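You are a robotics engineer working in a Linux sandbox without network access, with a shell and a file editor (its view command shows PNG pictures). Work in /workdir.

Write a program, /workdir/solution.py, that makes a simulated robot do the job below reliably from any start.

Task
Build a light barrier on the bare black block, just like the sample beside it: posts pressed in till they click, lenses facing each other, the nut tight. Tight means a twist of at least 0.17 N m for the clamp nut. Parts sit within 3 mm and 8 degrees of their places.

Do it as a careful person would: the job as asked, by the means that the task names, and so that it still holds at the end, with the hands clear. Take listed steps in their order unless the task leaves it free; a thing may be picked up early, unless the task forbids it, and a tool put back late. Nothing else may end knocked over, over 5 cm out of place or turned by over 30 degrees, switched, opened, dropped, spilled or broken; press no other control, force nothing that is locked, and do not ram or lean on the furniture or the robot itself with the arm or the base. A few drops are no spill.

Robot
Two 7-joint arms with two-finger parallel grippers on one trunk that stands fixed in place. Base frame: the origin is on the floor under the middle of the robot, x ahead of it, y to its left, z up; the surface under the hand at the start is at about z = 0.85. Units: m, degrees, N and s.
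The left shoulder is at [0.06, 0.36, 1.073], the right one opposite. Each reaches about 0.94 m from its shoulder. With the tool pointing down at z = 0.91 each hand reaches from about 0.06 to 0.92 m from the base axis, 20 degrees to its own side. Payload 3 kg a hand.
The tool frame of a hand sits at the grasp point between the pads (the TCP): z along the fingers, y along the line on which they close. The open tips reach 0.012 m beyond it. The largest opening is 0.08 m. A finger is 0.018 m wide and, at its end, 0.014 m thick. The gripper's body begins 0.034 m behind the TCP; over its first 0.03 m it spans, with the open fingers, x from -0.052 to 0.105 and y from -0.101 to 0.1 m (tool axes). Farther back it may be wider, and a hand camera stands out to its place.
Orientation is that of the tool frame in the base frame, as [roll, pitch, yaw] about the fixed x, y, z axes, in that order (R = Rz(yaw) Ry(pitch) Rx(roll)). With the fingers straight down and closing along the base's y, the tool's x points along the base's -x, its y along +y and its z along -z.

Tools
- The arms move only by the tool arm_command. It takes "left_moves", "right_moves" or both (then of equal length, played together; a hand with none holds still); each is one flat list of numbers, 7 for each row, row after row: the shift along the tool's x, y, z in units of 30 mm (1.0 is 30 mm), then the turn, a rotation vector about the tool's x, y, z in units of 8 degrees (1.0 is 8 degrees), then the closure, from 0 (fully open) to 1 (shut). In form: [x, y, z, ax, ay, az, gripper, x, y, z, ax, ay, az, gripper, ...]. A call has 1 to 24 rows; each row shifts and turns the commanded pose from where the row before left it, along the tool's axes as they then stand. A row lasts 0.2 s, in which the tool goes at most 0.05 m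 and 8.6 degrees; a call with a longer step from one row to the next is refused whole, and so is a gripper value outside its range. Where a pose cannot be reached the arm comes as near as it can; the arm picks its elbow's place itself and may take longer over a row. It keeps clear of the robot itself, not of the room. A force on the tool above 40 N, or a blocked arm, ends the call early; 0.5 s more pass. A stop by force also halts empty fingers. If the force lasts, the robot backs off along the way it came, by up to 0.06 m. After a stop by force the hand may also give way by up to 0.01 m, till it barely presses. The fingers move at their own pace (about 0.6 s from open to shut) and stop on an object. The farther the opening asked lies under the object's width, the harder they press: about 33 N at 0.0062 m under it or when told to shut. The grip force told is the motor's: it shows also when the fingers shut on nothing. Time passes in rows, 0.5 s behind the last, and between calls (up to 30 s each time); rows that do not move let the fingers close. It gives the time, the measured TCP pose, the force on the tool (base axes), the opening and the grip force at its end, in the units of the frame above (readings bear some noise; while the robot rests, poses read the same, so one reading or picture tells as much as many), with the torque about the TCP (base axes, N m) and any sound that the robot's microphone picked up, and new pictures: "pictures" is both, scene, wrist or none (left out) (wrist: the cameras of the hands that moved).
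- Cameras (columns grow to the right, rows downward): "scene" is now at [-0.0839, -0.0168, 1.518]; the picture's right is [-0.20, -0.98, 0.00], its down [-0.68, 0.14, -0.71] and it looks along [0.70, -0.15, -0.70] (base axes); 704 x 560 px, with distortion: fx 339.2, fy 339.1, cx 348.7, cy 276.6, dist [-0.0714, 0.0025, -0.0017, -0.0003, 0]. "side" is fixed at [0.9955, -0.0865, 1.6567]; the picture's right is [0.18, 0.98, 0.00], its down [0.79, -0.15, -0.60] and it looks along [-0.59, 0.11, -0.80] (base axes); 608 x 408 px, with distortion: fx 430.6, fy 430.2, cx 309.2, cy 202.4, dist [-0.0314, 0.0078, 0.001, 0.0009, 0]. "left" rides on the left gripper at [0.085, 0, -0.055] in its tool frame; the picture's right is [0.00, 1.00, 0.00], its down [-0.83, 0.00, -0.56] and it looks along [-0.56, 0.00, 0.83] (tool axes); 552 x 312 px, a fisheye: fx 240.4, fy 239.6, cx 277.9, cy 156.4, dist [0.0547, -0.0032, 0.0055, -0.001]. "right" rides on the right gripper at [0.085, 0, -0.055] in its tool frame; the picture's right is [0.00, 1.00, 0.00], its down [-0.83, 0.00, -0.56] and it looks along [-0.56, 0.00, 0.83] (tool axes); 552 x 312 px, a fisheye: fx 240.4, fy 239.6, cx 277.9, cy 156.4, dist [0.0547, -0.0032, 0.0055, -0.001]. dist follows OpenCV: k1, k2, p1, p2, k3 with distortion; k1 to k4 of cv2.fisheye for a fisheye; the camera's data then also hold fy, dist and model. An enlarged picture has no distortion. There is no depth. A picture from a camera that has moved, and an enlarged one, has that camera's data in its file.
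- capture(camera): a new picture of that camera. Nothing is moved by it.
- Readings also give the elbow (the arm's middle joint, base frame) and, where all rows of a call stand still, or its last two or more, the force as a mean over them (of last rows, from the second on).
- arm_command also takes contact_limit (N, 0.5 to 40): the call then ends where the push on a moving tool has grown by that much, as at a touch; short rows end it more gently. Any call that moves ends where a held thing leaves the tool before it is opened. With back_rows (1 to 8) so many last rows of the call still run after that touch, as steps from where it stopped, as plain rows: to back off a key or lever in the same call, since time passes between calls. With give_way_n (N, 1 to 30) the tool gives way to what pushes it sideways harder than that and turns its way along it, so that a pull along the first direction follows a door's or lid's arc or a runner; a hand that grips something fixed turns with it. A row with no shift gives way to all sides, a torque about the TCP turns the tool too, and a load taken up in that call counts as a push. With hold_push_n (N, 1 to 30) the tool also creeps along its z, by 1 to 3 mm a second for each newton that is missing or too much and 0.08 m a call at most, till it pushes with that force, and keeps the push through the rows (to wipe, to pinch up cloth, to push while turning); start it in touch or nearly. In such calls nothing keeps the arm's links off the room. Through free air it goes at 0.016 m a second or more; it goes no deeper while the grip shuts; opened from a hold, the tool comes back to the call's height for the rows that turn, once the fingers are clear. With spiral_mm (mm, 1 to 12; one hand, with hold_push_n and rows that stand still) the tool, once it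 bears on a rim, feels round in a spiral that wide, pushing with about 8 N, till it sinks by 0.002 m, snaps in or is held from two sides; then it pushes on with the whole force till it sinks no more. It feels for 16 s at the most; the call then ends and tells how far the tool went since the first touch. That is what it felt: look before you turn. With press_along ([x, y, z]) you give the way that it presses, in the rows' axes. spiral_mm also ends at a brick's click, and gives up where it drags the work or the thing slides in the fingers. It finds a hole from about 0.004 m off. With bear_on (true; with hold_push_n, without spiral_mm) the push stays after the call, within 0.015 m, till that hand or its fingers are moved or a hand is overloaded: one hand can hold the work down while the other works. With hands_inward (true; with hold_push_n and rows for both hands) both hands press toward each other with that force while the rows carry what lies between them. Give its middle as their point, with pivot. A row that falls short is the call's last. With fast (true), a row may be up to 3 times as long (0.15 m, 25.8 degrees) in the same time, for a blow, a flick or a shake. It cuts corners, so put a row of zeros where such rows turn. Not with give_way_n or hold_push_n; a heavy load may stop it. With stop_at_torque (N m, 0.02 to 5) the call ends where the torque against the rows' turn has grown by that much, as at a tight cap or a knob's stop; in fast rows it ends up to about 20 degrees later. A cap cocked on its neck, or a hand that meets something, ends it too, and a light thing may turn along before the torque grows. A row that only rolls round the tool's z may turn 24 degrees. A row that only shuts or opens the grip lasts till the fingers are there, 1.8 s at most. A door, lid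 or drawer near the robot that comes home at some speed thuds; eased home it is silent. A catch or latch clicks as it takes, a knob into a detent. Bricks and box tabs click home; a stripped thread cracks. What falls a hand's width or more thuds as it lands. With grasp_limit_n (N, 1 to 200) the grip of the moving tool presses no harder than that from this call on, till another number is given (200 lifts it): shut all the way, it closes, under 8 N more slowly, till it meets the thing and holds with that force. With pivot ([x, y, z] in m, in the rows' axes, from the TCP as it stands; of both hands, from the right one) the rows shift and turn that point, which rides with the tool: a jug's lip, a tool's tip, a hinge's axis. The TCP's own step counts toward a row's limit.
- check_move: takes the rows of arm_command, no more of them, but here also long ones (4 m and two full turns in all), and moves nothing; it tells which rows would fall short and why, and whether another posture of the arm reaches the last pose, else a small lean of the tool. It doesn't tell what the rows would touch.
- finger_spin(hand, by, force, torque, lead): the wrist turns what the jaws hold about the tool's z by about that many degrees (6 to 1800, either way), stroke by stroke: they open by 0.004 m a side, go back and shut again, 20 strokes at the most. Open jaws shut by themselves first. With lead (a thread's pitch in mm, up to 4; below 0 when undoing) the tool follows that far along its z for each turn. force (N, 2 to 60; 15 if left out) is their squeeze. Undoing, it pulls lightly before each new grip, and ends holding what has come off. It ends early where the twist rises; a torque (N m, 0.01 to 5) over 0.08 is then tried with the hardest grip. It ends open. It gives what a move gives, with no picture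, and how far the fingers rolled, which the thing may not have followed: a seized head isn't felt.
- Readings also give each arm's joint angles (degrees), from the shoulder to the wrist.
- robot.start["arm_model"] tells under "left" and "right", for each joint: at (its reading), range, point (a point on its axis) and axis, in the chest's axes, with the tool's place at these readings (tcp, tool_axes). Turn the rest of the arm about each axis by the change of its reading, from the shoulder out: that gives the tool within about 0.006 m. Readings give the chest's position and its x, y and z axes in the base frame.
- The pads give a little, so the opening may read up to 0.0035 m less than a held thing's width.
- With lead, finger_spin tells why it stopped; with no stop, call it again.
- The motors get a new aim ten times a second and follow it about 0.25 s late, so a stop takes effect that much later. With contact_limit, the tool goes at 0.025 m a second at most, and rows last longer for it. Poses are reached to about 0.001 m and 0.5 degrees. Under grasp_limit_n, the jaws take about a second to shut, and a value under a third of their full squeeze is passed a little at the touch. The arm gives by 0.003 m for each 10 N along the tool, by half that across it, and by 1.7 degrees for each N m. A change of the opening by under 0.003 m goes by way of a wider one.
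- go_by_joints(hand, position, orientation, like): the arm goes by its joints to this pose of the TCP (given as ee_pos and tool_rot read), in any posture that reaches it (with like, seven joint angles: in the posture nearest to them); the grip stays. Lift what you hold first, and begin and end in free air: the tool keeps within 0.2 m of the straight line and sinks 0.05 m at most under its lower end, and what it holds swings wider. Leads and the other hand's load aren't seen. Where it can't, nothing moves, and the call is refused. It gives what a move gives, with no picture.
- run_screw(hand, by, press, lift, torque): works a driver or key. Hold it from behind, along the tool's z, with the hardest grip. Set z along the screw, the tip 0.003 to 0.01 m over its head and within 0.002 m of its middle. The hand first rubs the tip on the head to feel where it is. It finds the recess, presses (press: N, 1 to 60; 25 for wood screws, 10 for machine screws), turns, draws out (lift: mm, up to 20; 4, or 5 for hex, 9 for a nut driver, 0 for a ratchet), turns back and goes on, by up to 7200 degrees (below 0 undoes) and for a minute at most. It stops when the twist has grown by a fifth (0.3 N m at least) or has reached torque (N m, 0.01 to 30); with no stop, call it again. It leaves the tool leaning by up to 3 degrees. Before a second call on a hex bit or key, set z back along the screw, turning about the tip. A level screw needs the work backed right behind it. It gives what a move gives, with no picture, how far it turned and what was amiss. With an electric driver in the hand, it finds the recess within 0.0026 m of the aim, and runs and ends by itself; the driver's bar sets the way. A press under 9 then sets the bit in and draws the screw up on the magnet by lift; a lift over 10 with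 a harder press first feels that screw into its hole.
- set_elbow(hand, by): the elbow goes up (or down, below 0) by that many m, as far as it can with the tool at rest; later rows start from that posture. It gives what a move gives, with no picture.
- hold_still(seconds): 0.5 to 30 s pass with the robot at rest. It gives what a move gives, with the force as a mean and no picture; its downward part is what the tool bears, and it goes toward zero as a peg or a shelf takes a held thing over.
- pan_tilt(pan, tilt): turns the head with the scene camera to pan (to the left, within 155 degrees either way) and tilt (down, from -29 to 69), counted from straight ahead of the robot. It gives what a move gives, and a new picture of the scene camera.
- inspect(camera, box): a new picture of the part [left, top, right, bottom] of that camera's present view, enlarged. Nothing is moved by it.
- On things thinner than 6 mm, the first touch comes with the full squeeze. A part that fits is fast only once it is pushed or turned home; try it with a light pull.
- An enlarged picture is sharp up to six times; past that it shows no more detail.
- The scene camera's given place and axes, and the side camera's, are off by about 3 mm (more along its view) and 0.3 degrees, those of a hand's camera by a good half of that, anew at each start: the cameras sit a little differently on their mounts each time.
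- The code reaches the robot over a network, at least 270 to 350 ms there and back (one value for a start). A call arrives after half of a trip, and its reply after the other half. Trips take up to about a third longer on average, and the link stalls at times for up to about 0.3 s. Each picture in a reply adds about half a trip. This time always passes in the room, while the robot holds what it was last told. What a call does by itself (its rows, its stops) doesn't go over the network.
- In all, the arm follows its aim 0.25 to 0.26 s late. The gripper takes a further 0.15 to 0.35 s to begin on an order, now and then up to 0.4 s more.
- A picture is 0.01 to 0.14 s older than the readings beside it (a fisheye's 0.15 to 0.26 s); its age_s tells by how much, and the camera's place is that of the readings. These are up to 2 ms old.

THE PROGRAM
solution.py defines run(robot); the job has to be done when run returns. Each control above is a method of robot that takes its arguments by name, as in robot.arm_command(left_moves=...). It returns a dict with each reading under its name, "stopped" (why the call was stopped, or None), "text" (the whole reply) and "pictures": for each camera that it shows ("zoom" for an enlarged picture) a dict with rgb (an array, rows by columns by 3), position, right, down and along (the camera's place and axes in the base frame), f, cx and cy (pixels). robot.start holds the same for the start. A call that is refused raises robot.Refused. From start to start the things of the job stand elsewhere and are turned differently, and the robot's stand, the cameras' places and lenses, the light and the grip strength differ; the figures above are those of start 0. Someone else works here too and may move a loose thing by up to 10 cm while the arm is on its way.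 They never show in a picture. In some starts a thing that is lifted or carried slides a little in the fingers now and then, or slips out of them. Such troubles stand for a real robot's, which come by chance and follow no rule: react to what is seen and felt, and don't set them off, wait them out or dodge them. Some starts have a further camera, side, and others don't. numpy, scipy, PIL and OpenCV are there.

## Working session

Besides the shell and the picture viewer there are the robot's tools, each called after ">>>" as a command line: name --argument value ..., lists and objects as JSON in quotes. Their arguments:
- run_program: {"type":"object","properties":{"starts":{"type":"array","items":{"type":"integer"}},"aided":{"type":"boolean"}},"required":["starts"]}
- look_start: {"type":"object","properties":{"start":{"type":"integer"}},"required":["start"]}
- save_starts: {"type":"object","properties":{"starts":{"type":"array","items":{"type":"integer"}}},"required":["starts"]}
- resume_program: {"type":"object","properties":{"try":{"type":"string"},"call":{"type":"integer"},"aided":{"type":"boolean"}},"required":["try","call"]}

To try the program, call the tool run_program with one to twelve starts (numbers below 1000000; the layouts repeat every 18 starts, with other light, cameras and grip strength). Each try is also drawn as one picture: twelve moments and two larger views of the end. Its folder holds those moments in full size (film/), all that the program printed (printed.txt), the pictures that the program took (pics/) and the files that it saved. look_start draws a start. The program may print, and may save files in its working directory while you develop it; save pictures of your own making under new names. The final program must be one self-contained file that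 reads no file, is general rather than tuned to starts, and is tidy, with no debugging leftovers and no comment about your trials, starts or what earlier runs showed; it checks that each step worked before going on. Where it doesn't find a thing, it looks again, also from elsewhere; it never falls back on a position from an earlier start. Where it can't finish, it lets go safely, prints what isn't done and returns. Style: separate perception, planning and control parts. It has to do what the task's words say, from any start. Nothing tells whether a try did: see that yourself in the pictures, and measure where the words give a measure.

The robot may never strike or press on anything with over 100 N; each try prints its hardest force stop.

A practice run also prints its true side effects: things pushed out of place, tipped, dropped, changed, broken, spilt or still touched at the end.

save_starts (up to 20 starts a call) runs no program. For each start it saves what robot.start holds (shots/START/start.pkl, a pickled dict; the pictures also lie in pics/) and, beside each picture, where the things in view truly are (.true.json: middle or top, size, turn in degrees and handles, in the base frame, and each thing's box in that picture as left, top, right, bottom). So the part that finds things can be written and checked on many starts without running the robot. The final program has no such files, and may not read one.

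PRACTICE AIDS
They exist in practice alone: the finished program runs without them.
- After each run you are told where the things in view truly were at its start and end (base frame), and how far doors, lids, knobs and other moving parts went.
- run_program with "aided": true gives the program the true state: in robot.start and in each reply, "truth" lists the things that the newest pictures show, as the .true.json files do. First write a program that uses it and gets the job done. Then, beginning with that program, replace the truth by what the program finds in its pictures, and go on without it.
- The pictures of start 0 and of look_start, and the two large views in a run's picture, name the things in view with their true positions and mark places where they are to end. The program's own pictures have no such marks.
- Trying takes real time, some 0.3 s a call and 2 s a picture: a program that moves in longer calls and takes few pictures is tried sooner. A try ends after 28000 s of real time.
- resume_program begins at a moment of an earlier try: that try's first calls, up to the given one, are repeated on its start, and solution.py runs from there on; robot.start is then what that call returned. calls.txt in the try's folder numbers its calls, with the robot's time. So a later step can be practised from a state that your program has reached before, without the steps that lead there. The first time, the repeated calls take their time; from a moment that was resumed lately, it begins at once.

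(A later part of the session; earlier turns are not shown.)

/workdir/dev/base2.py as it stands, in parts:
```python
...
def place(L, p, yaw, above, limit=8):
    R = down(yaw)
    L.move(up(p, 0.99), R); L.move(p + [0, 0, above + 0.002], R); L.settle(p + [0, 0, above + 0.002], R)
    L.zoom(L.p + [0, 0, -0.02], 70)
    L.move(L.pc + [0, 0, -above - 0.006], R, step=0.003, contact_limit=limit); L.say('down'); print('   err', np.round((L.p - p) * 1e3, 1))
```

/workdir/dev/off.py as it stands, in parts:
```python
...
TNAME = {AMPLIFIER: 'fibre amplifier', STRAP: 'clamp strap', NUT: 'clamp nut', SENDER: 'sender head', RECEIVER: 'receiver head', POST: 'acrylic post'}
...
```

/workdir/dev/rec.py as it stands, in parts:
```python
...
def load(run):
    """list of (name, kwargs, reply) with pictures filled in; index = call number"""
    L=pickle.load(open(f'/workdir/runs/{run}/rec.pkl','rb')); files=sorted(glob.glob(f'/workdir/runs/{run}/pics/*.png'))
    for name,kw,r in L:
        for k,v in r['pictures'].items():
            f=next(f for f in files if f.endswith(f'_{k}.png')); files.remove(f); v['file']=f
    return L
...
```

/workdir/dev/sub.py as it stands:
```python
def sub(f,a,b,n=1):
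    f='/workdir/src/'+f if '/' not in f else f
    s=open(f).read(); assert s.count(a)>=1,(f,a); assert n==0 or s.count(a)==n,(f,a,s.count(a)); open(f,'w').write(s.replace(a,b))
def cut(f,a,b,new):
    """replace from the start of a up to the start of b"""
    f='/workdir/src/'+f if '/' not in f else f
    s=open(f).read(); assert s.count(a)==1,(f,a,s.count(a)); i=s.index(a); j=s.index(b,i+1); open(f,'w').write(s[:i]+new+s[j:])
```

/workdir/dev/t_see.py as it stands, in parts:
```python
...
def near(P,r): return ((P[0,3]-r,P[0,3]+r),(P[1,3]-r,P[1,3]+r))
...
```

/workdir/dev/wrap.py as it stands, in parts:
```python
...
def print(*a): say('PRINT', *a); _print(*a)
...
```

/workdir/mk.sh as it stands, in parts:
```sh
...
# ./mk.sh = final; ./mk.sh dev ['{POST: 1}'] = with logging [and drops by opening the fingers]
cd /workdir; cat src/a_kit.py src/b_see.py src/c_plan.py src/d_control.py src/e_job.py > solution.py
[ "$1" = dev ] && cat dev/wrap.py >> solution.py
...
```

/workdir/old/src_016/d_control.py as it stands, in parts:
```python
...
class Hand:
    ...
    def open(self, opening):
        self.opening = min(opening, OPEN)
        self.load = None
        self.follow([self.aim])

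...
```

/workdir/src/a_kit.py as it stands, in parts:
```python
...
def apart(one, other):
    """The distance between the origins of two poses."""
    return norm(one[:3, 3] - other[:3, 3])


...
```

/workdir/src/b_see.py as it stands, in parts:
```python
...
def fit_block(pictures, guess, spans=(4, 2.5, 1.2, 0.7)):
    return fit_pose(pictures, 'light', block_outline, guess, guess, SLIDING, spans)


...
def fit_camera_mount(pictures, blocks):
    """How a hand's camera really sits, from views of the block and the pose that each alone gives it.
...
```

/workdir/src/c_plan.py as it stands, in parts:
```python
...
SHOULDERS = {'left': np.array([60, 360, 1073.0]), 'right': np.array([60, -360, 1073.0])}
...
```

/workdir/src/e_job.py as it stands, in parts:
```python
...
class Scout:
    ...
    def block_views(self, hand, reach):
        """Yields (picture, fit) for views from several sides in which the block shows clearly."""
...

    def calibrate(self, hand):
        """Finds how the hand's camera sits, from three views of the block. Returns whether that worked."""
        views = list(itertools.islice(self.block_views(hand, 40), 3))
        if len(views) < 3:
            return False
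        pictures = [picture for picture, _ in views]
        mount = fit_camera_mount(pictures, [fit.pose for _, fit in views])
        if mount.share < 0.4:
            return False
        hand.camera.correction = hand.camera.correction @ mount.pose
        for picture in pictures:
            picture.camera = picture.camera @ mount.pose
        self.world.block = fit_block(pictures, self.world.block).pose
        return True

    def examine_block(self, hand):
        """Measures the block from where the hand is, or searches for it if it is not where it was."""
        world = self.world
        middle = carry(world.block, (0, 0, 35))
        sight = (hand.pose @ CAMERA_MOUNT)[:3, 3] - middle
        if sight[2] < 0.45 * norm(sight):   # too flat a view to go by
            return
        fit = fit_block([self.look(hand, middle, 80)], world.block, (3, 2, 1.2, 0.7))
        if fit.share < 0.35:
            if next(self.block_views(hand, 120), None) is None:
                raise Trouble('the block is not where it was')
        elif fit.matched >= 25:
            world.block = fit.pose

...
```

```bash
cd /workdir && sed -n 1,70p runs/031_start6/log.txt | cut -c1-220; for s in 132 114 24 10 28 16 0 3 7; do echo == $s; grep -n "plan_step\|press\|hold_push\|TROUBLE\|examine_part\|true-off" runs/031_start$s/log.txt | cut -c1-230; done
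```

```text
   9.1 #6 search_block [553.  47.] -50 0.72
   9.1 #7 search_block [556.  47.] -45 0.77
   9.1 #8 search_block [553.  47.] -50 0.81
   9.1 #9 search_block [556.  44.] -45 0.78
   9.1 #10 search_block [556.  44.] -45 0.81
   9.1 #10 find_base sample [556.  44.] -45
  19.9 #12 search_block [682.  71.] -55 0.72
  19.9 #13 search_block [682.  71.] -55 0.89
  19.9 #14 search_block [682.  71.] -55 0.94
  19.9 #15 search_block [682.  71.] -55 0.87
  19.9 #16 search_block [682.  71.] -55 0.95
  19.9 #16 find_base block [682.  71.] -55
  19.9 #16 fit_block [-2.2 -0.7 -0.   0.5 -0.   0. ] 0.53 n82 err [ 3.2 -2.6  0. ] -0.5
  36.6 #19 locate_block [ 0.1  0.8 -0.   0.8 -0.   0. ] 0.90 n139 err [  8.7 -18.6   0. ] 0.8
  41.6 #21 locate_block [-0.9  1.6 -0.   0.1 -0.  -0. ] 0.68 n105 err [-0.6 -0.   0. ] 0.1
  44.4 #23 locate_block [-2.1 -0.3 -0.   0.3  0.  -0. ] 0.79 n122 err [0.  0.6 0. ] 0.3
  44.4 #23 fit_camera_mount [-7.6  5.1  2.1  0.3 -2.  -0.3] 0.58
  44.4 #23 fit_block [-0.6 -1.6  0.   0.4  0.  -0. ] 0.23 n104 err [-1.6  0.1  0. ] 0.7
  57.2 #27 locate_block [-0.3  0.1 -0.   0.5 -0.   0. ] 0.97 n150 err [ 0.3 -0.6  0. ] 0.5
  61.2 #29 locate_block [-1.6 -0.6 -0.   0.1  0.  -0. ] 0.90 n138 err [ 0.8 -0.6  0. ] 0.1
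  65.2 #31 locate_block [-1.3  1.9 -0.   0.   0.  -0. ] 0.96 n148 err [0.6 0.5 0. ] 0.0
  65.2 #31 fit_camera_mount [-0.  -0.7 -0.8 -0.6 -1.  -1. ] 0.94
  65.2 #31 fit_block [ 0.4 -0.6  0.   0.2  0.  -0. ] 0.94 n435 err [ 0.4 -0.1  0. ] 0.2
  67.6 #33 search_block [550.  47.] -45 0.85
  67.6 #33 examine_sample [ 0.4 -0.7  0. ] 0.0['yellow', 'green', 'brass', 'clear', 'clear', 'red', 'blue']
  73.0 #36 search_holder [754. -58.] 135 0.75
  73.0 #37 search_holder [754. -58.] -45 0.80
  73.0 #38 search_holder [727. -34.] -35 0.61
  73.0 #39 search_holder [754. -58.] 135 0.80
  73.0 #40 search_holder [718.  23.] 140 0.51
  73.0 #40 find_base post holder [754. -58.] -45
  82.3 #42 survey yellow[489.8   1.4] green[ 664.  -145.3] brass[633.9 -32.5] red[705.7 -81.4] blue[855.3 -76. ]
  84.6 #44 take_stock shift [0. 0. 0.] bare 1144 block [ 0.4 -0.1  0. ] 0.2 ['right', 'left']
  91.7 #47 search_holder [760. -55.] 135 0.79
  91.7 #47 fit_holder 0.81 n145 err [9.2 1.3 0. ] 0.2
  98.8 #51 locate_part yellow n2 0.37 tilt 153
 107.9 #54 locate_part yellow n3 0.28 tilt 155
 111.2 #56 locate_part yellow n3 0.26 tilt 0
 116.9 #58 locate_part yellow n3 0.27 tilt 7
 121.6 #60 locate_part yellow n3 0.14 tilt 155
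 129.8 #63 locate_part yellow n3 0.29 tilt 155
 133.6 #65 locate_part yellow n3 0.24 tilt 7
 217.4 #108 TROUBLE survey the amplifier is nowhere to be seen
 217.4 #108 PRINT Trying again: the amplifier is nowhere to be seen.
 223.7 #111 survey green[ 664.  -145.3] brass[633.9 -32.5] red[705.7 -81.4] blue[855.3 -76. ] yellow[489.9   1.2]
 235.4 #116 locate_part yellow n2 0.36 tilt 28
 245.2 #119 locate_part yellow n3 0.28 tilt 25
 254.9 #122 locate_part yellow n3 0.30 tilt 33
 261.4 #124 locate_part yellow n3 0.14 tilt 166
 265.9 #126 locate_part yellow n3 0.30 tilt 19
 274.2 #129 locate_part yellow n3 0.34 tilt 20
 278.3 #131 locate_part yellow n3 0.27 tilt 7
 354.2 #172 TROUBLE survey the amplifier is nowhere to be seen
 354.2 #172 PRINT Trying again: the amplifier is nowhere to be seen.
 361.0 #175 survey green[ 664.  -145.3] brass[633.9 -32.5] red[705.7 -81.4] blue[855.3 -76. ] yellow[489.8   1.2]
 372.0 #180 locate_part yellow n2 0.38 tilt 152
 380.7 #183 locate_part yellow n3 0.28 tilt 155
 384.2 #185 locate_part yellow n3 0.19 tilt 175
 390.6 #187 locate_part yellow n3 0.24 tilt 175
 395.6 #189 locate_part yellow n3 0.13 tilt 159
 403.6 #192 locate_part yellow n3 0.27 tilt 27
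 407.7 #194 locate_part yellow n3 0.26 tilt 6
 482.5 #235 TROUBLE survey the amplifier is nowhere to be seen
 482.5 #235 PRINT Trying again: the amplifier is nowhere to be seen.
 488.5 #238 survey green[ 664.  -145.3] brass[633.9 -32.5] red[705.7 -81.4] blue[855.3 -76. ] yellow[489.9   1.2]
 500.0 #243 locate_part yellow n2 0.44 tilt 154
 509.7 #246 locate_part yellow n3 0.28 tilt 155
 513.0 #248 locate_part yellow n3 0.25 tilt 178
 518.8 #250 locate_part yellow n3 0.26 tilt 176
 523.6 #252 locate_part yellow n3 0.19 tilt 14
== 132
37:  99.5 #51 examine_part yellow face 0 tilt 0 err [-0.2 -0.4  0. ] -0.4
38:  99.5 #51 plan_step amplifier right cost 18.0 lean 15 tilt 15 at [-4.5 -0.  16.9] RELAY
43: 125.8 #61 examine_load w48.5 true-off [-0.   0.3  0.3] 0.1 tilt 3
46: 145.3 #70 examine_part yellow face 0 tilt 0 err [-0.2 -0.3  0. ] 0.3
47: 145.3 #70 plan_step amplifier left cost 6.5 lean 0 tilt 12 at [ 0.  0. 23.] 
53: 172.2 #84 examine_load w26.2 true-off [ 0.2 -0.   0.3] 0.0 tilt 12
55: 174.9 #86 examine_load w26.2 true-off [ 0.3  0.2 -0.5] -0.1 tilt 12
56: 197.4 #92     {'hold_push_n': 6, 'spiral_mm': 2} stopped in row 5 (left hand): it sank and bears again, or is held from two sides; the commanded pose is now the measured one []
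57: 197.4 #92 press (6, 2) snap False z 31.0
59: 197.4 #93 examine_load w26.2 true-off [-0.   0.1 -0.3] 0.0 tilt 12
65: 231.9 #108 examine_part yellow face 0 tilt 0 err [-0.7  0.1  0. ] -0.7
== 114
37: 102.2 #51 examine_part yellow face 0 tilt 0 err [-0.1 -1.1  0. ] 0.7
38: 102.2 #51 plan_step amplifier right cost 17.6 lean 8 tilt 8 at [-4.5  4.  16.1] RELAY
43: 133.5 #65 examine_load w48.6 true-off [ 0.4 -0.  -0.4] -0.4
48: 153.5 #75 examine_part yellow face 0 tilt 0 err [1.  0.1 0. ] 0.1
49: 153.5 #75 plan_step amplifier left cost 7.4 lean 0 tilt 12 at [ 0.  0. 23.] 
56: 195.1 #93 examine_load w26.1 true-off [-0.2  0.3  0.1] 0.3 tilt 12
58: 198.0 #95 examine_load w26.1 true-off [-0.6  0.3 -0.2] 0.3 tilt 12
59: 222.1 #101 press (6, 2) snap False z 30.8
61: 222.1 #102 examine_load w26.1 true-off [0.5 0.3 0.6] 0.5 tilt 13
64: 234.6 #109 examine_part yellow face 0 tilt 0 err [ 0.2 -0.   0. ] -0.7
== 24
37: 105.3 #51 examine_part yellow face 0 tilt 0 err [-0.3 -0.6  0. ] 0.7
38: 105.3 #51 plan_step amplifier right cost 17.7 lean 8 tilt 8 at [-4.5  4.  16.1] RELAY
43: 141.1 #65 examine_load w48.5 true-off [ 0.4 -0.3  0.3] -0.0
46: 154.6 #73 examine_part yellow face 0 tilt 0 err [ 0.3 -0.5  0. ] 0.1
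47: 154.6 #73 plan_step amplifier left cost 7.4 lean 0 tilt 12 at [ 0.  0. 23.] 
53: 191.8 #87 examine_load w26.1 true-off [ 0.5 -0.5 -0.3] 0.2 tilt 12
55: 194.8 #89 examine_load w26.1 true-off [-0.1 -0.1 -0.4] 0.7 tilt 12
56: 214.8 #93     {'hold_push_n': 6, 'spiral_mm': 2} stopped in row 5 (left hand): it sank and bears again, or is held from two sides; the commanded pose is now the measured one []
57: 214.8 #93 press (6, 2) snap False z 30.3
59: 214.8 #94 examine_load w26.1 true-off [0.4 0.3 0. ] 0.6 tilt 11
62: 227.8 #101 examine_part yellow face 0 tilt 0 err [-0.1  0.5  0. ] -0.4
== 10
38: 105.2 #53 examine_part yellow face 0 tilt 0 err [0.7 0.1 0. ] -0.1
39: 105.2 #53 plan_step amplifier right cost 5.9 lean 0 tilt 12 at [ 0.  0. 23.] 
45: 129.6 #65 examine_load w26.4 true-off [0.9 0.5 0.8] 0.6 tilt 12
47: 132.3 #67 examine_load w26.4 true-off [0.3 0.7 0.3] 0.6 tilt 12
48: 151.8 #69 press (6, 2) snap False z 31.0
50: 151.8 #70 examine_load w26.4 true-off [0.  0.3 0.8] -0.3 tilt 12
52: 161.6 #73 TROUBLE examine_part the right hand did not get to where it should
55: 173.3 #79 examine_part yellow face 0 tilt 0 err [0.1 0.5 0. ] -0.3
== 28
37: 103.4 #51 examine_part yellow face 0 tilt 0 err [0.2 0.2 0. ] -0.3
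38: 103.4 #51 plan_step amplifier right cost 5.8 lean 0 tilt 12 at [ 0.  0. 23.] 
44: 129.6 #63 examine_load w26.3 true-off [-0.1 -0.2  0.5] 0.5 tilt 12
46: 132.5 #65 examine_load w26.3 true-off [ 0.5 -0.3  0.2] 0.5 tilt 12
47: 142.4 #66     {'hold_push_n': 6, 'spiral_mm': 2} stopped in row 5 (right hand): it sank and bears again, or is held from two sides; the commanded pose is now the measured one []
48: 142.4 #66 press (6, 2) snap False z 31.1
50: 142.4 #67 examine_load w26.2 true-off [-0.2 -0.5 -0.1] 0.7 tilt 12
53: 165.1 #76 examine_part yellow face 0 tilt 0 err [-0.4  0.   0. ] -0.4
== 16
37: 100.6 #51 examine_part yellow face 0 tilt 0 err [-0.4  0.2  0. ] -0.4
38: 100.6 #51 plan_step amplifier right cost 13.8 lean 0 tilt 0 at [-4.5  4.  18. ] RELAY
40: 115.2 #54 TROUBLE recheck the amplifier is not where it was
43: 122.9 #59 examine_part yellow face 0 tilt 0 err [0.2 0.2 0. ] 0.2
44: 122.9 #59 plan_step amplifier right cost 12.3 lean 0 tilt 0 at [-4.5 -0.  15. ] RELAY
49: 154.2 #73 examine_load w48.2 true-off [0.4 0.6 0.8] -0.1
52: 174.9 #82 examine_part yellow face 0 tilt 0 err [-0.2  0.   0. ] 0.1
53: 174.9 #82 plan_step amplifier left cost 4.4 lean 0 tilt 12 at [ 0.  0. 23.] 
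59: 196.8 #94 examine_load w25.7 true-off [0.3 0.2 0.1] -0.1 tilt 12
61: 199.8 #96 examine_load w25.7 true-off [0.4 0.5 0.3] 0.4 tilt 12
62: 214.2 #102     {'hold_push_n': 6, 'spiral_mm': 2} stopped in row 5 (left hand): it sank and bears again, or is held from two sides; the commanded pose is now the measured one []
63: 214.2 #102 press (6, 2) snap False z 31.1
65: 214.2 #103 examine_load w25.7 true-off [0.6 0.1 0.9] 0.0 tilt 11
68: 227.8 #110 examine_part yellow face 0 tilt 0 err [-0.  -0.2  0. ] 0.2
== 0
37: 106.3 #53 examine_part yellow face 0 tilt 0 err [-0.  0.  0.] 0.1
38: 106.3 #53 plan_step amplifier left cost 6.3 lean 0 tilt 12 at [ 0.  0. 23.] 
44: 129.9 #68 examine_load w26.0 true-off [-1.  -0.4  0.1] 0.8 tilt 12
46: 132.8 #70 examine_load w26.0 true-off [-0.4  0.3 -0.5] 0.6 tilt 12
48: 145.5 #76     {'hold_push_n': 6, 'spiral_mm': 2} stopped in row 5 (left hand): it sank and bears again, or is held from two sides; the commanded pose is now the measured one []
49: 145.5 #76 press (6, 2) snap False z 30.7
51: 145.5 #77 examine_load w26.0 true-off [-0.9 -0.1  0.5] 0.4 tilt 12
55: 165.0 #86 examine_part yellow face 0 tilt 0 err [-0.3  0.5  0. ] -0.2
== 3
37: 100.3 #51 examine_part yellow face 0 tilt 0 err [-0.2  0.3  0. ] 0.1
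38: 100.3 #51 plan_step amplifier right cost 4.1 lean 0 tilt 12 at [ 0.  0. 23.] 
44: 120.1 #63 examine_load w25.9 true-off [-0.2 -0.7  0.4] -0.1 tilt 12
46: 123.0 #65 examine_load w25.9 true-off [0.6 0.2 0.5] 0.3 tilt 12
47: 135.1 #71     {'hold_push_n': 6, 'spiral_mm': 2} stopped in row 5 (right hand): it sank and bears again, or is held from two sides; the commanded pose is now the measured one []
48: 135.1 #71 press (6, 2) snap False z 31.7
50: 135.1 #72 examine_load w25.9 true-off [ 0.6 -0.   0.5] -0.1 tilt 11
54: 154.6 #81 examine_part yellow face 0 tilt 0 err [0.  0.3 0. ] -0.3
== 7
37: 102.5 #51 examine_part yellow face 0 tilt 0 err [0.  0.5 0. ] 0.5
38: 102.5 #51 plan_step amplifier right cost 4.4 lean 0 tilt 12 at [ 0.  0. 23.] 
44: 125.3 #67 examine_load w26.2 true-off [0.3 0.1 0.2] 0.1 tilt 12
46: 128.2 #69 examine_load w26.2 true-off [-0.4  0.  -0.2] 0.5 tilt 12
47: 138.8 #74     {'hold_push_n': 6, 'spiral_mm': 2} stopped in row 5 (right hand): it sank and bears again, or is held from two sides; the commanded pose is now the measured one []
48: 138.8 #74 press (6, 2) snap False z 30.8
50: 138.8 #75 examine_load w26.2 true-off [-0.1  0.2  0.6] 0.6 tilt 12
53: 158.1 #83 examine_part yellow face 0 tilt 0 err [ 0.6 -0.2  0. ] -0.6
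```

```bash
cd /workdir && grep -h -A1 "fit_camera_mount" runs/0{19,20,21,22,23,24,30,31}_*/log.txt | grep -v '^--' | paste - - | sed -E 's/.*fit_camera_mount (\[[^]]*\]) ([0-9.]+).*fit_block \[[^]]*\] ([0-9.]+).*/\2 \3 \1/' | sort -n | awk 'NR<=25 || NR%15==0'; grep -n "def fit_camera_mount" -A32 src/b_see.py; cat > dev/t_moved.py <<'EOF'
from off import *
import os
for f in sorted(glob.glob('/workdir/runs/03[01]_*/rec.pkl')+glob.glob('/workdir/runs/024_*/rec.pkl')):
    run=f.split('/')[-2]; L=pickle.load(open(f,'rb')); last={}; t=0; tools={}
    for i,(name,kw,r) in enumerate(L):
        t=r.get('t',t)
        for s in SHOULDERS:
            if f'{s}_ee_pos' in r: tools[s]=1000*np.array(r[f'{s}_ee_pos'])
        for th in r.get('truth') or []:
            if th['name'] in ('barrier block','sample barrier','post holder') and 'centre' in th:
                c=1000*np.array(th['centre'])
                if th['name'] in last and norm(c-last[th['name']][0])>3:
                    print(run,th['name'],'call',last[th['name']][1:],'->',i,t,name,last[th['name']][0],c,'tcp dist',min(norm(v-c) for v in tools.values()).round())
                last[th['name']]=(c,i,t)
EOF
cd dev; python3 t_moved.py
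```

```text
0.58 0.23 [-7.6  5.1  2.1  0.3 -2.  -0.3]
0.79 0.80 [-0.3  0.7  2.1 -0.1 -0.3  1.2]
0.81 0.81 [ 1.3 -1.6 -1.4 -0.6 -0.4 -0.5]
0.81 0.81 [-0.3  1.2 -1.1 -0.2 -0.4 -1. ]
0.82 0.82 [ 0.3  1.3  1.9 -0.3 -0.6 -0.2]
0.85 0.83 [ 1.  -1.1  0.8 -0.7 -0.8 -1.2]
0.87 0.87 [0.7 1.1 3.  0.8 1.2 0.8]
0.89 0.89 [-1.2  0.  -0.4 -0.2 -0.6 -0.7]
0.90 0.90 [ 0.6 -0.1  3.3  0.5  1.2 -0.7]
0.90 0.90 [ 0.6 -0.3 -2.8 -0.1 -0.1 -1.1]
0.90 0.90 [-0.1  3.   2.2 -0.5 -1.  -0.5]
0.91 0.91 [-1.2  1.5 -0.5  0.2 -0.3  1.4]
0.92 0.92 [-1.3 -0.2 -2.2  0.  -0.4  0.6]
0.93 0.92 [-0.3  1.7  2.1 -0.5 -0.8  0.3]
0.93 0.93 [ 1.5  0.8 -2.5 -1.1 -1.3  0.7]
0.93 0.93 [-1.5  0.9 -0.2  0.6  0.5 -0.5]
0.94 0.93 [-0.3 -0.8 -0.6 -0.9 -1.2 -1.1]
0.94 0.94 [ 0.2 -0.9  2.2 -0.   0.2  1.1]
0.94 0.94 [ 0.7 -0.7  1.1 -0.1 -0.  -1.3]
0.94 0.94 [ 0.8  0.5 -2.   0.   0.3 -0.1]
0.94 0.94 [ 1.4 -1.7 -1.9 -0.5 -0.1 -0.2]
0.94 0.94 [-0.  -0.7 -0.8 -0.6 -1.  -1. ]
0.94 0.94 [-0.  -0.8 -1.5  0.3  0.5  0.2]
0.94 0.94 [-0.5  1.2  2.  -0.2 -0.4 -1.1]
0.94 0.94 [-0.9 -0.3 -0.7  1.   1.2  0.5]
0.95 0.95 [ 0.3 -0.3  2.7  0.3  0.6 -1.2]
0.96 0.96 [ 0.9  0.7 -0.   0.   0.2 -0.7]
0.96 0.96 [-0.6  1.1  1.7  0.9  0.9  0.9]
0.97 0.97 [ 1.  -0.4 -1.  -0.6 -0.8 -1. ]
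0.98 0.98 [ 0.2  0.3  2.   0.1  0.3 -0.5]
312:def fit_camera_mount(pictures, blocks):
313-    """How a hand's camera really sits, from views of the block and the pose that each alone gives it.
314-
315-    The fit's pose is the correction, in the camera's frame.
316-    """
317-    def seen_as(values, picture):
318-        return inv(picture.camera @ frame(*values[:6])) @ blocks[0] @ frame(*values[6:8], yaw=values[8])
319-
320-    fit = fit_outline(pictures, 'light', block_outline, seen_as,
321-                      (1.5, 1.5, 1.5, 0.15, 0.15, 0.15, 8, 8, 3), (8, 2, 1, 0.7), blocks)
322-    fit.pose = frame(*fit.values[:6])
323-    return fit
324-
325-
326-# ---- Searching the table for the block, the sample and the holder -----------------------
327-
328-def search_pattern(picture, groups, area, avoid):
329-    """The pose on the table, within `area`, at which the picture fits a pattern best, and its score.
330-
331-    Each group is (layer, points): the layer should be 1 at these points of the thing. The score
332-    is the geometric mean over the groups. Poses near the points in `avoid` are left out.
333-    """
334-    step, border = 3.0, 30
335-    xs, ys = (np.arange(low - border * step, high + border * step, step) for low, high in area)
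336-    plane = np.stack([*np.meshgrid(xs, ys, indexing='ij'), np.zeros((len(xs), len(ys)))], -1)
337-    flattened = []
338-    for layer, points in groups:
339-        pixels = picture.project(plane + [0, 0, TABLE + points[:, 2].mean()])
340-        flattened.append(sample(layer, pixels) * picture.shows(pixels, 0))
341-    inner = plane[border:-border, border:-border]
342-    allowed = np.ones(inner.shape[:2], np.float32)
343-    for point in avoid:
344-        allowed *= norm(inner[..., :2] - point[:2], axis=-1) > 55
030_start135 barrier block call (19, 42.9) -> 20 47.8 arm_command [664. 133. 884.] [609. 102. 884.] tcp dist 101.0
031_start0 barrier block call (19, 36.4) -> 20 40.6 arm_command [491.  44. 884.] [467. 106. 884.] tcp dist 101.0
031_start6 barrier block call (17, 31.3) -> 18 36.6 arm_command [677.  75. 884.] [668.  92. 884.] tcp dist 99.0
031_start6 barrier block call (18, 36.6) -> 19 36.6 inspect [668.  92. 884.] [652. 125. 884.] tcp dist 114.0grep: runs/021_*/log.txt: No such file or directory
grep: runs/023_*/log.txt: No such file or directory
```

```bash
cd /workdir/dev && cat > t_moved.py <<'EOF'
from off import *
import os
n=0
for f in sorted(glob.glob('/workdir/runs/*/rec.pkl')):
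    run=f.split('/')[-2]; L=pickle.load(open(f,'rb')); last={}; t=0; tools={}; gone=set(); near={}
    n+=any(r.get('truth') for _,_,r in L); hit=0
    for i,(name,kw,r) in enumerate(L):
        t=r.get('t',t)
        for s in SHOULDERS:
            if f'{s}_ee_pos' in r: tools[s]=1000*np.array(r[f'{s}_ee_pos'])
        for k,(c,*_) in last.items():
            near[k]=min(near.get(k,999),*(norm(v-c) for v in tools.values()))
        for th in r.get('truth') or []:
            k=th['name']
            if k in list(TNAME.values())[:5]+['barrier block','sample barrier','post holder'] and 'centre' in th and k not in gone:
                c=1000*np.array(th['centre'])
                if k in last and norm(c-last[k][0])>8:
                    gone.add(k)
                    if near[k]>22 and abs(c[2]-last[k][0][2])<2: print(run,k,'call',last[k][1:],'->',i,t,'by',norm(c-last[k][0]).round(),'nearest so far',near[k].round())
                last[k]=(c,i,t)
print(n)
EOF
python3 t_moved.py; grep -n "locate_block\|camera_mount\|take_stock" ../runs/030_start135/log.txt ../runs/031_start0/log.txt | cut -c1-170
```

```text
016_start1 clamp strap call (54, 96.9) -> 55 100.2 by 77.0 nearest so far 32.0
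016_start4 clamp strap call (74, 114.8) -> 75 118.5 by 50.0 nearest so far 38.0
016_start7 clamp strap call (48, 88.1) -> 49 91.9 by 56.0 nearest so far 76.0
017_start12 sender head call (54, 86.8) -> 55 90.1 by 63.0 nearest so far 72.0
017_start13 receiver head call (83, 127.6) -> 84 130.8 by 82.0 nearest so far 75.0
019_start1 fibre amplifier call (27, 62.7) -> 28 70.7 by 76.0 nearest so far 38.0
019_start4 fibre amplifier call (28, 61.1) -> 29 95.0 by 69.0 nearest so far 38.0
020_start15 fibre amplifier call (27, 60.5) -> 28 70.0 by 31.0 nearest so far 40.0
020_start4 receiver head call (250, 457.3) -> 251 463.9 by 64.0 nearest so far 66.0
020_start9 sender head call (226, 411.5) -> 227 415.8 by 50.0 nearest so far 72.0
022_start0 sender head call (274, 568.9) -> 275 572.5 by 14.0 nearest so far 46.0
022_start12 clamp strap call (60, 110.7) -> 61 114.5 by 72.0 nearest so far 33.0
022_start13 receiver head call (219, 406.7) -> 220 410.8 by 82.0 nearest so far 72.0
024_start17 clamp strap call (62, 147.0) -> 63 151.2 by 22.0 nearest so far 77.0
030_start135 barrier block call (19, 42.9) -> 20 47.8 by 63.0 nearest so far 77.0
031_start0 barrier block call (19, 36.4) -> 20 40.6 by 66.0 nearest so far 77.0
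031_start16 fibre amplifier call (51, 100.6) -> 52 115.2 by 53.0 nearest so far 37.0
031_start6 barrier block call (17, 31.3) -> 18 36.6 by 19.0 nearest so far 96.0
62
../runs/030_start135/log.txt:14:  42.9 #19 locate_block [ 1.8  0.4 -0.  -0.6 -0.   0. ] 0.87 n134 err [0.5 2.  0. ] -0.6
../runs/030_start135/log.txt:15:  47.8 #21 locate_block [ 0.6 -1.3 -0.  -2.1 -0.  -0. ] 0.15 n23 err [17.  11.6  0. ] -1.1
../runs/030_start135/log.txt:16:  51.3 #23 locate_block [-1.4 -0.8 -0.  -1.   0.  -0. ] 0.91 n117 err [ 0.8 -1.7  0. ] -0.0
../runs/030_start135/log.txt:17:  54.7 #25 locate_block [-1.9  1.8 -0.  -1.1 -0.  -0. ] 0.90 n139 err [ 1.7 -1.2  0. ] -0.1
../runs/030_start135/log.txt:18:  54.7 #25 fit_camera_mount [12.5 13.4  8.6  0.2  4.  -3.8] 0.35
../runs/030_start135/log.txt:19:  68.2 #29 locate_block [ 0.4  0.9 -0.  -1.5 -0.   0. ] 0.60 n92 err [1.6 1.1 0. ] -0.5
../runs/030_start135/log.txt:20:  72.6 #31 locate_block [-1.8 -0.7 -0.  -1.2  0.  -0. ] 0.44 n68 err [-1.2  0.8  0. ] -0.2
../runs/030_start135/log.txt:21:  77.1 #33 locate_block [ 0.5  0.  -0.  -1.3  0.  -0. ] 0.61 n94 err [ 0.  -1.6  0. ] -0.3
../runs/030_start135/log.txt:22:  77.1 #33 fit_camera_mount [ 1.2  1.2 -1.7 -0.3 -0.2 -0.3] 0.97
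../runs/030_start135/log.txt:33: 101.7 #46 take_stock shift [0. 0. 0.] bare 1124 block [ 0.6 -0.2  0. ] -0.1 ['left']
../runs/031_start0/log.txt:14:  36.4 #19 locate_block [-1.8 -0.4  0.  -1.  -0.  -0. ] 0.46 n71 err [-1.   0.5  0. ] 0.0
../runs/031_start0/log.txt:15:  40.6 #21 locate_block [-0.2  0.5 -0.   0.6 -0.  -0. ] 0.12 n17 err [ 72.  -71.6   0. ] 158.6
../runs/031_start0/log.txt:16:  45.9 #23 locate_block [-1.2 -0.9  0.  -3.   0.   0. ] 0.57 n70 err [ 0.  -0.3  0. ] -0.0
../runs/031_start0/log.txt:17:  50.2 #25 locate_block [ 2.1  0.3  0.   1.9  0.  -0. ] 0.45 n70 err [0.5 0.2 0. ] -0.1
../runs/031_start0/log.txt:18:  50.2 #25 fit_camera_mount [-6.  -6.  -1.5  0.1 -1.9  1.8] 0.38
../runs/031_start0/log.txt:19:  62.8 #29 locate_block [ 0.4 -0.6 -0.   1.6  0.   0. ] 0.84 n130 err [-1.3 -0.5  0. ] -0.4
../runs/031_start0/log.txt:20:  67.0 #31 locate_block [ 0.2 -0.6 -0.   1.7  0.  -0. ] 0.79 n122 err [ 0.2 -1.2  0. ] -0.3
../runs/031_start0/log.txt:21:  71.5 #33 locate_block [ 1.4 -0.3 -0.   1.5 -0.   0. ] 0.95 n147 err [0.9 0.3 0. ] -0.5
../runs/031_start0/log.txt:22:  71.5 #33 fit_camera_mount [-0.  -0.8 -1.5  0.3  0.5  0.2] 0.94
../runs/031_start0/log.txt:33:  90.5 #46 take_stock shift [0. 0. 0.] bare 1718 block [-0.1 -0.2  0. ] -0.4 ['left']
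```

```bash
cd /workdir && sed -n 48,56p runs/031_start10/log.txt | cut -c1-250; cd dev; python3 - <<'EOF'
from off import *
L=pickle.load(open('/workdir/runs/031_start10/rec.pkl','rb'))
for i in (70,71,72,73,74,75):
    n,kw,r=L[i]; print(i,n,{k:(len(v)//7 if 'moves' in k else v) for k,v in kw.items()}, r['text'][:900] if i in(72,73) else '')
EOF
```

```text
 151.8 #69 press (6, 2) snap False z 31.0
 151.8 #70 fit_held yellow [ 0.5  0.4  0.2  0.1 -0.4 -0.1] 0.80 err [0.5 0.3 0.5] -0.3 tilt 12
 151.8 #70 examine_load w26.4 true-off [0.  0.3 0.8] -0.3 tilt 12
 155.7 #72 insert done
 161.6 #73 TROUBLE examine_part the right hand did not get to where it should
 161.6 #73 PRINT Trying again: the right hand did not get to where it should.
 173.3 #79 locate_part yellow n2 0.89 tilt 178
 173.3 #79 examine_part yellow face 0 tilt 0 err [0.1 0.5 0. ] -0.3
 173.3 #79 mount done
70 inspect {'camera': 'right', 'box': [190, 136, 365, 312]} 
71 arm_command {'right_moves': 1} 
72 arm_command {'right_moves': 3} t: 155.7
left_ee_pos: [0.3592, 0.4302, 1.1495]
left_tool_rot: [-180.0, 0.0, -179.8]
left_ft_force: [0.2, 0.7, -0.2]
left_wrist_torque: [0.0, -0.02, 0.02]
left_grip_width: 0.0802
left_grasp_force: 0.0
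left_joint angles: [22.0, -52.8, -25.6, 146.9, -20.3, 83.4, 8.5]
left_elbow: [-0.1169, 0.471, 1.3239]
right_ee_pos: [0.5809, 0.1405, 0.9348]
right_tool_rot: [-168.0, -0.9, 41.7]
right_ft_force: [0.1, 0.1, -0.4]
right_wrist_torque: [0.0, 0.02, -0.01]
right_grip_width: 0.0383
right_grasp_force: 0.0
right_joint angles: [11.8, 45.8, 39.6, 82.9, -17.8, 59.1, -170.9]
right_elbow: [0.3121, -0.2509, 1.2498]
right joints allow a turn about the tool's z of: [310.0, -50.0]
chest position: [0.0, 0.0002, 1.0729]
chest axes: [[1.0, 0.0, 0.0], [0.0, 1.0, -0.0001], [0.0, 0.0001, 1.0]]
head pan, tilt: [0.1, 49.0]
73 arm_command {'right_moves': 24} t: 161.6
left_ee_pos: [0.3592, 0.4302, 1.1494]
left_tool_rot: [179.9, 0.0, -179.8]
left_ft_force: [-0.3, 0.7, -0.7]
left_wrist_torque: [-0.01, 0.04, -0.01]
left_grip_width: 0.0802
left_grasp_force: 0.1
left_joint angles: [22.0, -52.7, -25.5, 146.9, -20.3, 83.4, 8.5]
left_elbow: [-0.1169, 0.471, 1.3239]
right_ee_pos: [0.395, -0.3122, 1.1043]
right_tool_rot: [-177.5, -0.1, -136.8]
right_ft_force: [-0.6, 1.0, -0.5]
right_wrist_torque: [-0.03, 0.01, 0.04]
right_grip_width: 0.0383
right_grasp_force: 0.1
right_joint angles: [-19.8, -44.9, 24.6, 150.6, 16.3, 70.5, -50.1]
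right_elbow: [-0.0848, -0.2675, 1.35]
right joints allow a turn about the tool's z of: [210.0, -230.0]
chest position: [0.0, 0.0003, 1.0729]
chest axes: [[1.0, 0.0, 0.0], [0.0, 1.0, -0.0003], [0.0, 0.0003, 1.0]]
head pan, tilt: [0.1, 49.0]
74 arm_command {'right_moves': 6} 
75 go_by_joints {'hand': 'left', 'position': [0.63, 0.15, 1.08], 'orientation': [180.0, 1.2722218725854067e-14, 180.0], 'like': [20.224859431168078, 10.0, 0.0, 100.0, 0.0, 70.0, 20.224859431168085]} 
```

```bash
cd /workdir/dev && python3 - <<'EOF'
from sub import *
cut('e_job.py','''    def calibrate(self, hand):''','''    def examine_block(self, hand):''','''    def calibrate(self, hand):
        """Finds how the hand's camera sits, from three views of the block at rest. Returns whether that worked."""
        world = self.world
        for least_share in (0.75, 0.7, 0.55, 0.4):
            before = world.block
            views = list(itertools.islice(self.block_views(hand, 40), 3))
            if len(views) == 3 and all(apart(fit.pose, before) < 15 for _, fit in views):
                pictures = [picture for picture, _ in views]
                mount = fit_camera_mount(pictures, [fit.pose for _, fit in views])
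                if mount.share > least_share:
                    hand.camera.correction = hand.camera.correction @ mount.pose
                    for picture in pictures:
                        picture.camera = picture.camera @ mount.pose
                    world.block = fit_block(pictures, world.block).pose
                    return True
            elif not self.follow_block(hand):
                break
        return False

    def follow_block(self, hand):
        """Searches for the block round its last place. Returns whether it is there."""
        return next(self.block_views(hand, 120), None) is not None

''')
sub('e_job.py','''            if next(self.block_views(hand, 120), None) is None:
                raise''','''            if not self.follow_block(hand):
                raise''')
EOF
sed -n '/def get_bearings/,/def take_stock/p' ../src/e_job.py; grep -n "def locate_block" -B2 -A22 ../src/b_see.py; grep -h "locate_block" ../runs/03*/log.txt | awk '{for(i=1;i<=NF;i++) if($i ~ /^n[0-9]+$/) print $(i-1), $i}' | sort -n | head -30 | paste -s
```

```text
    def get_bearings(self):
        """Finds the controller, the sample and the block, and calibrates the cameras on the block."""
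        world = self.world
        overview = next(self.overviews())
        world.clutter = find_controller(overview)
        world.sample = self.find_base('sample', search_sample, [])
        false_leads = []
        for _ in range(3):
            world.block = self.find_base('block', search_block, [world.sample, *false_leads])
            from_afar = fit_block([overview], world.block).pose
            self.calibrated = [side for side in ('right', 'left') if self.calibrate(self.call(side))]
            if self.calibrated:
                if apart(from_afar, world.block) < 25:
                    self.scene.shift += (world.block - from_afar)[:3, 3]
                return
            false_leads.append(from_afar)
        raise Trouble('the block does not show clearly')

    def take_stock(self):
384-
385-
386:def locate_block(picture, area, avoid, mounted):
387-    """Searches for the block and fits it. Its sockets alone look the same from the other side."""
388-    rough, _ = search_block(picture, area, avoid, mounted)
389-    turned = rough @ frame(y=2 * SOCKETS[0][1], yaw=180)
390-    return max((fit_block([picture], pose) for pose in (rough, turned)), key=lambda fit: fit.matched)
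391-
392-
393-def search_sample(picture, area, avoid=()):
394-    return search_block(picture, area, avoid, DESIGN)
395-
396-
397-def read_heads(picture, sample_pose):
398-    """Which head the sample bears on each post, or None if that does not show."""
399-    heads = []
400-    for seat in HEAD_SEATS:
401-        shares = {head: picture.mean(picture.mask(head.colour), top_points(head, sample_pose @ seat)) or 0
402-                  for head in HEADS}
403-        heads += [head for head, share in shares.items() if share > 0.4]
404-    return heads if len(heads) == len(set(heads)) == 2 else None
405-
406-
407-def read_sample(picture, rough):
408-    """The sample's exact pose and its (part, seat) pairs in the order of building, or None."""
0.12 n17	0.15 n23	0.29 n45	0.32 n50	0.34 n53	0.34 n53	0.34 n53	0.35 n54	0.36 n55	0.36 n56	0.40 n62	0.41 n63	0.42 n65	0.44 n67	0.44 n67	0.44 n68	0.45 n69	0.45 n69	0.45 n70	0.45 n70	0.45 n70	0.45 n70	0.46 n71	0.46 n71	0.47 n72	0.47 n72	0.49 n76	0.51 n78	0.51 n79	0.51 n79
```

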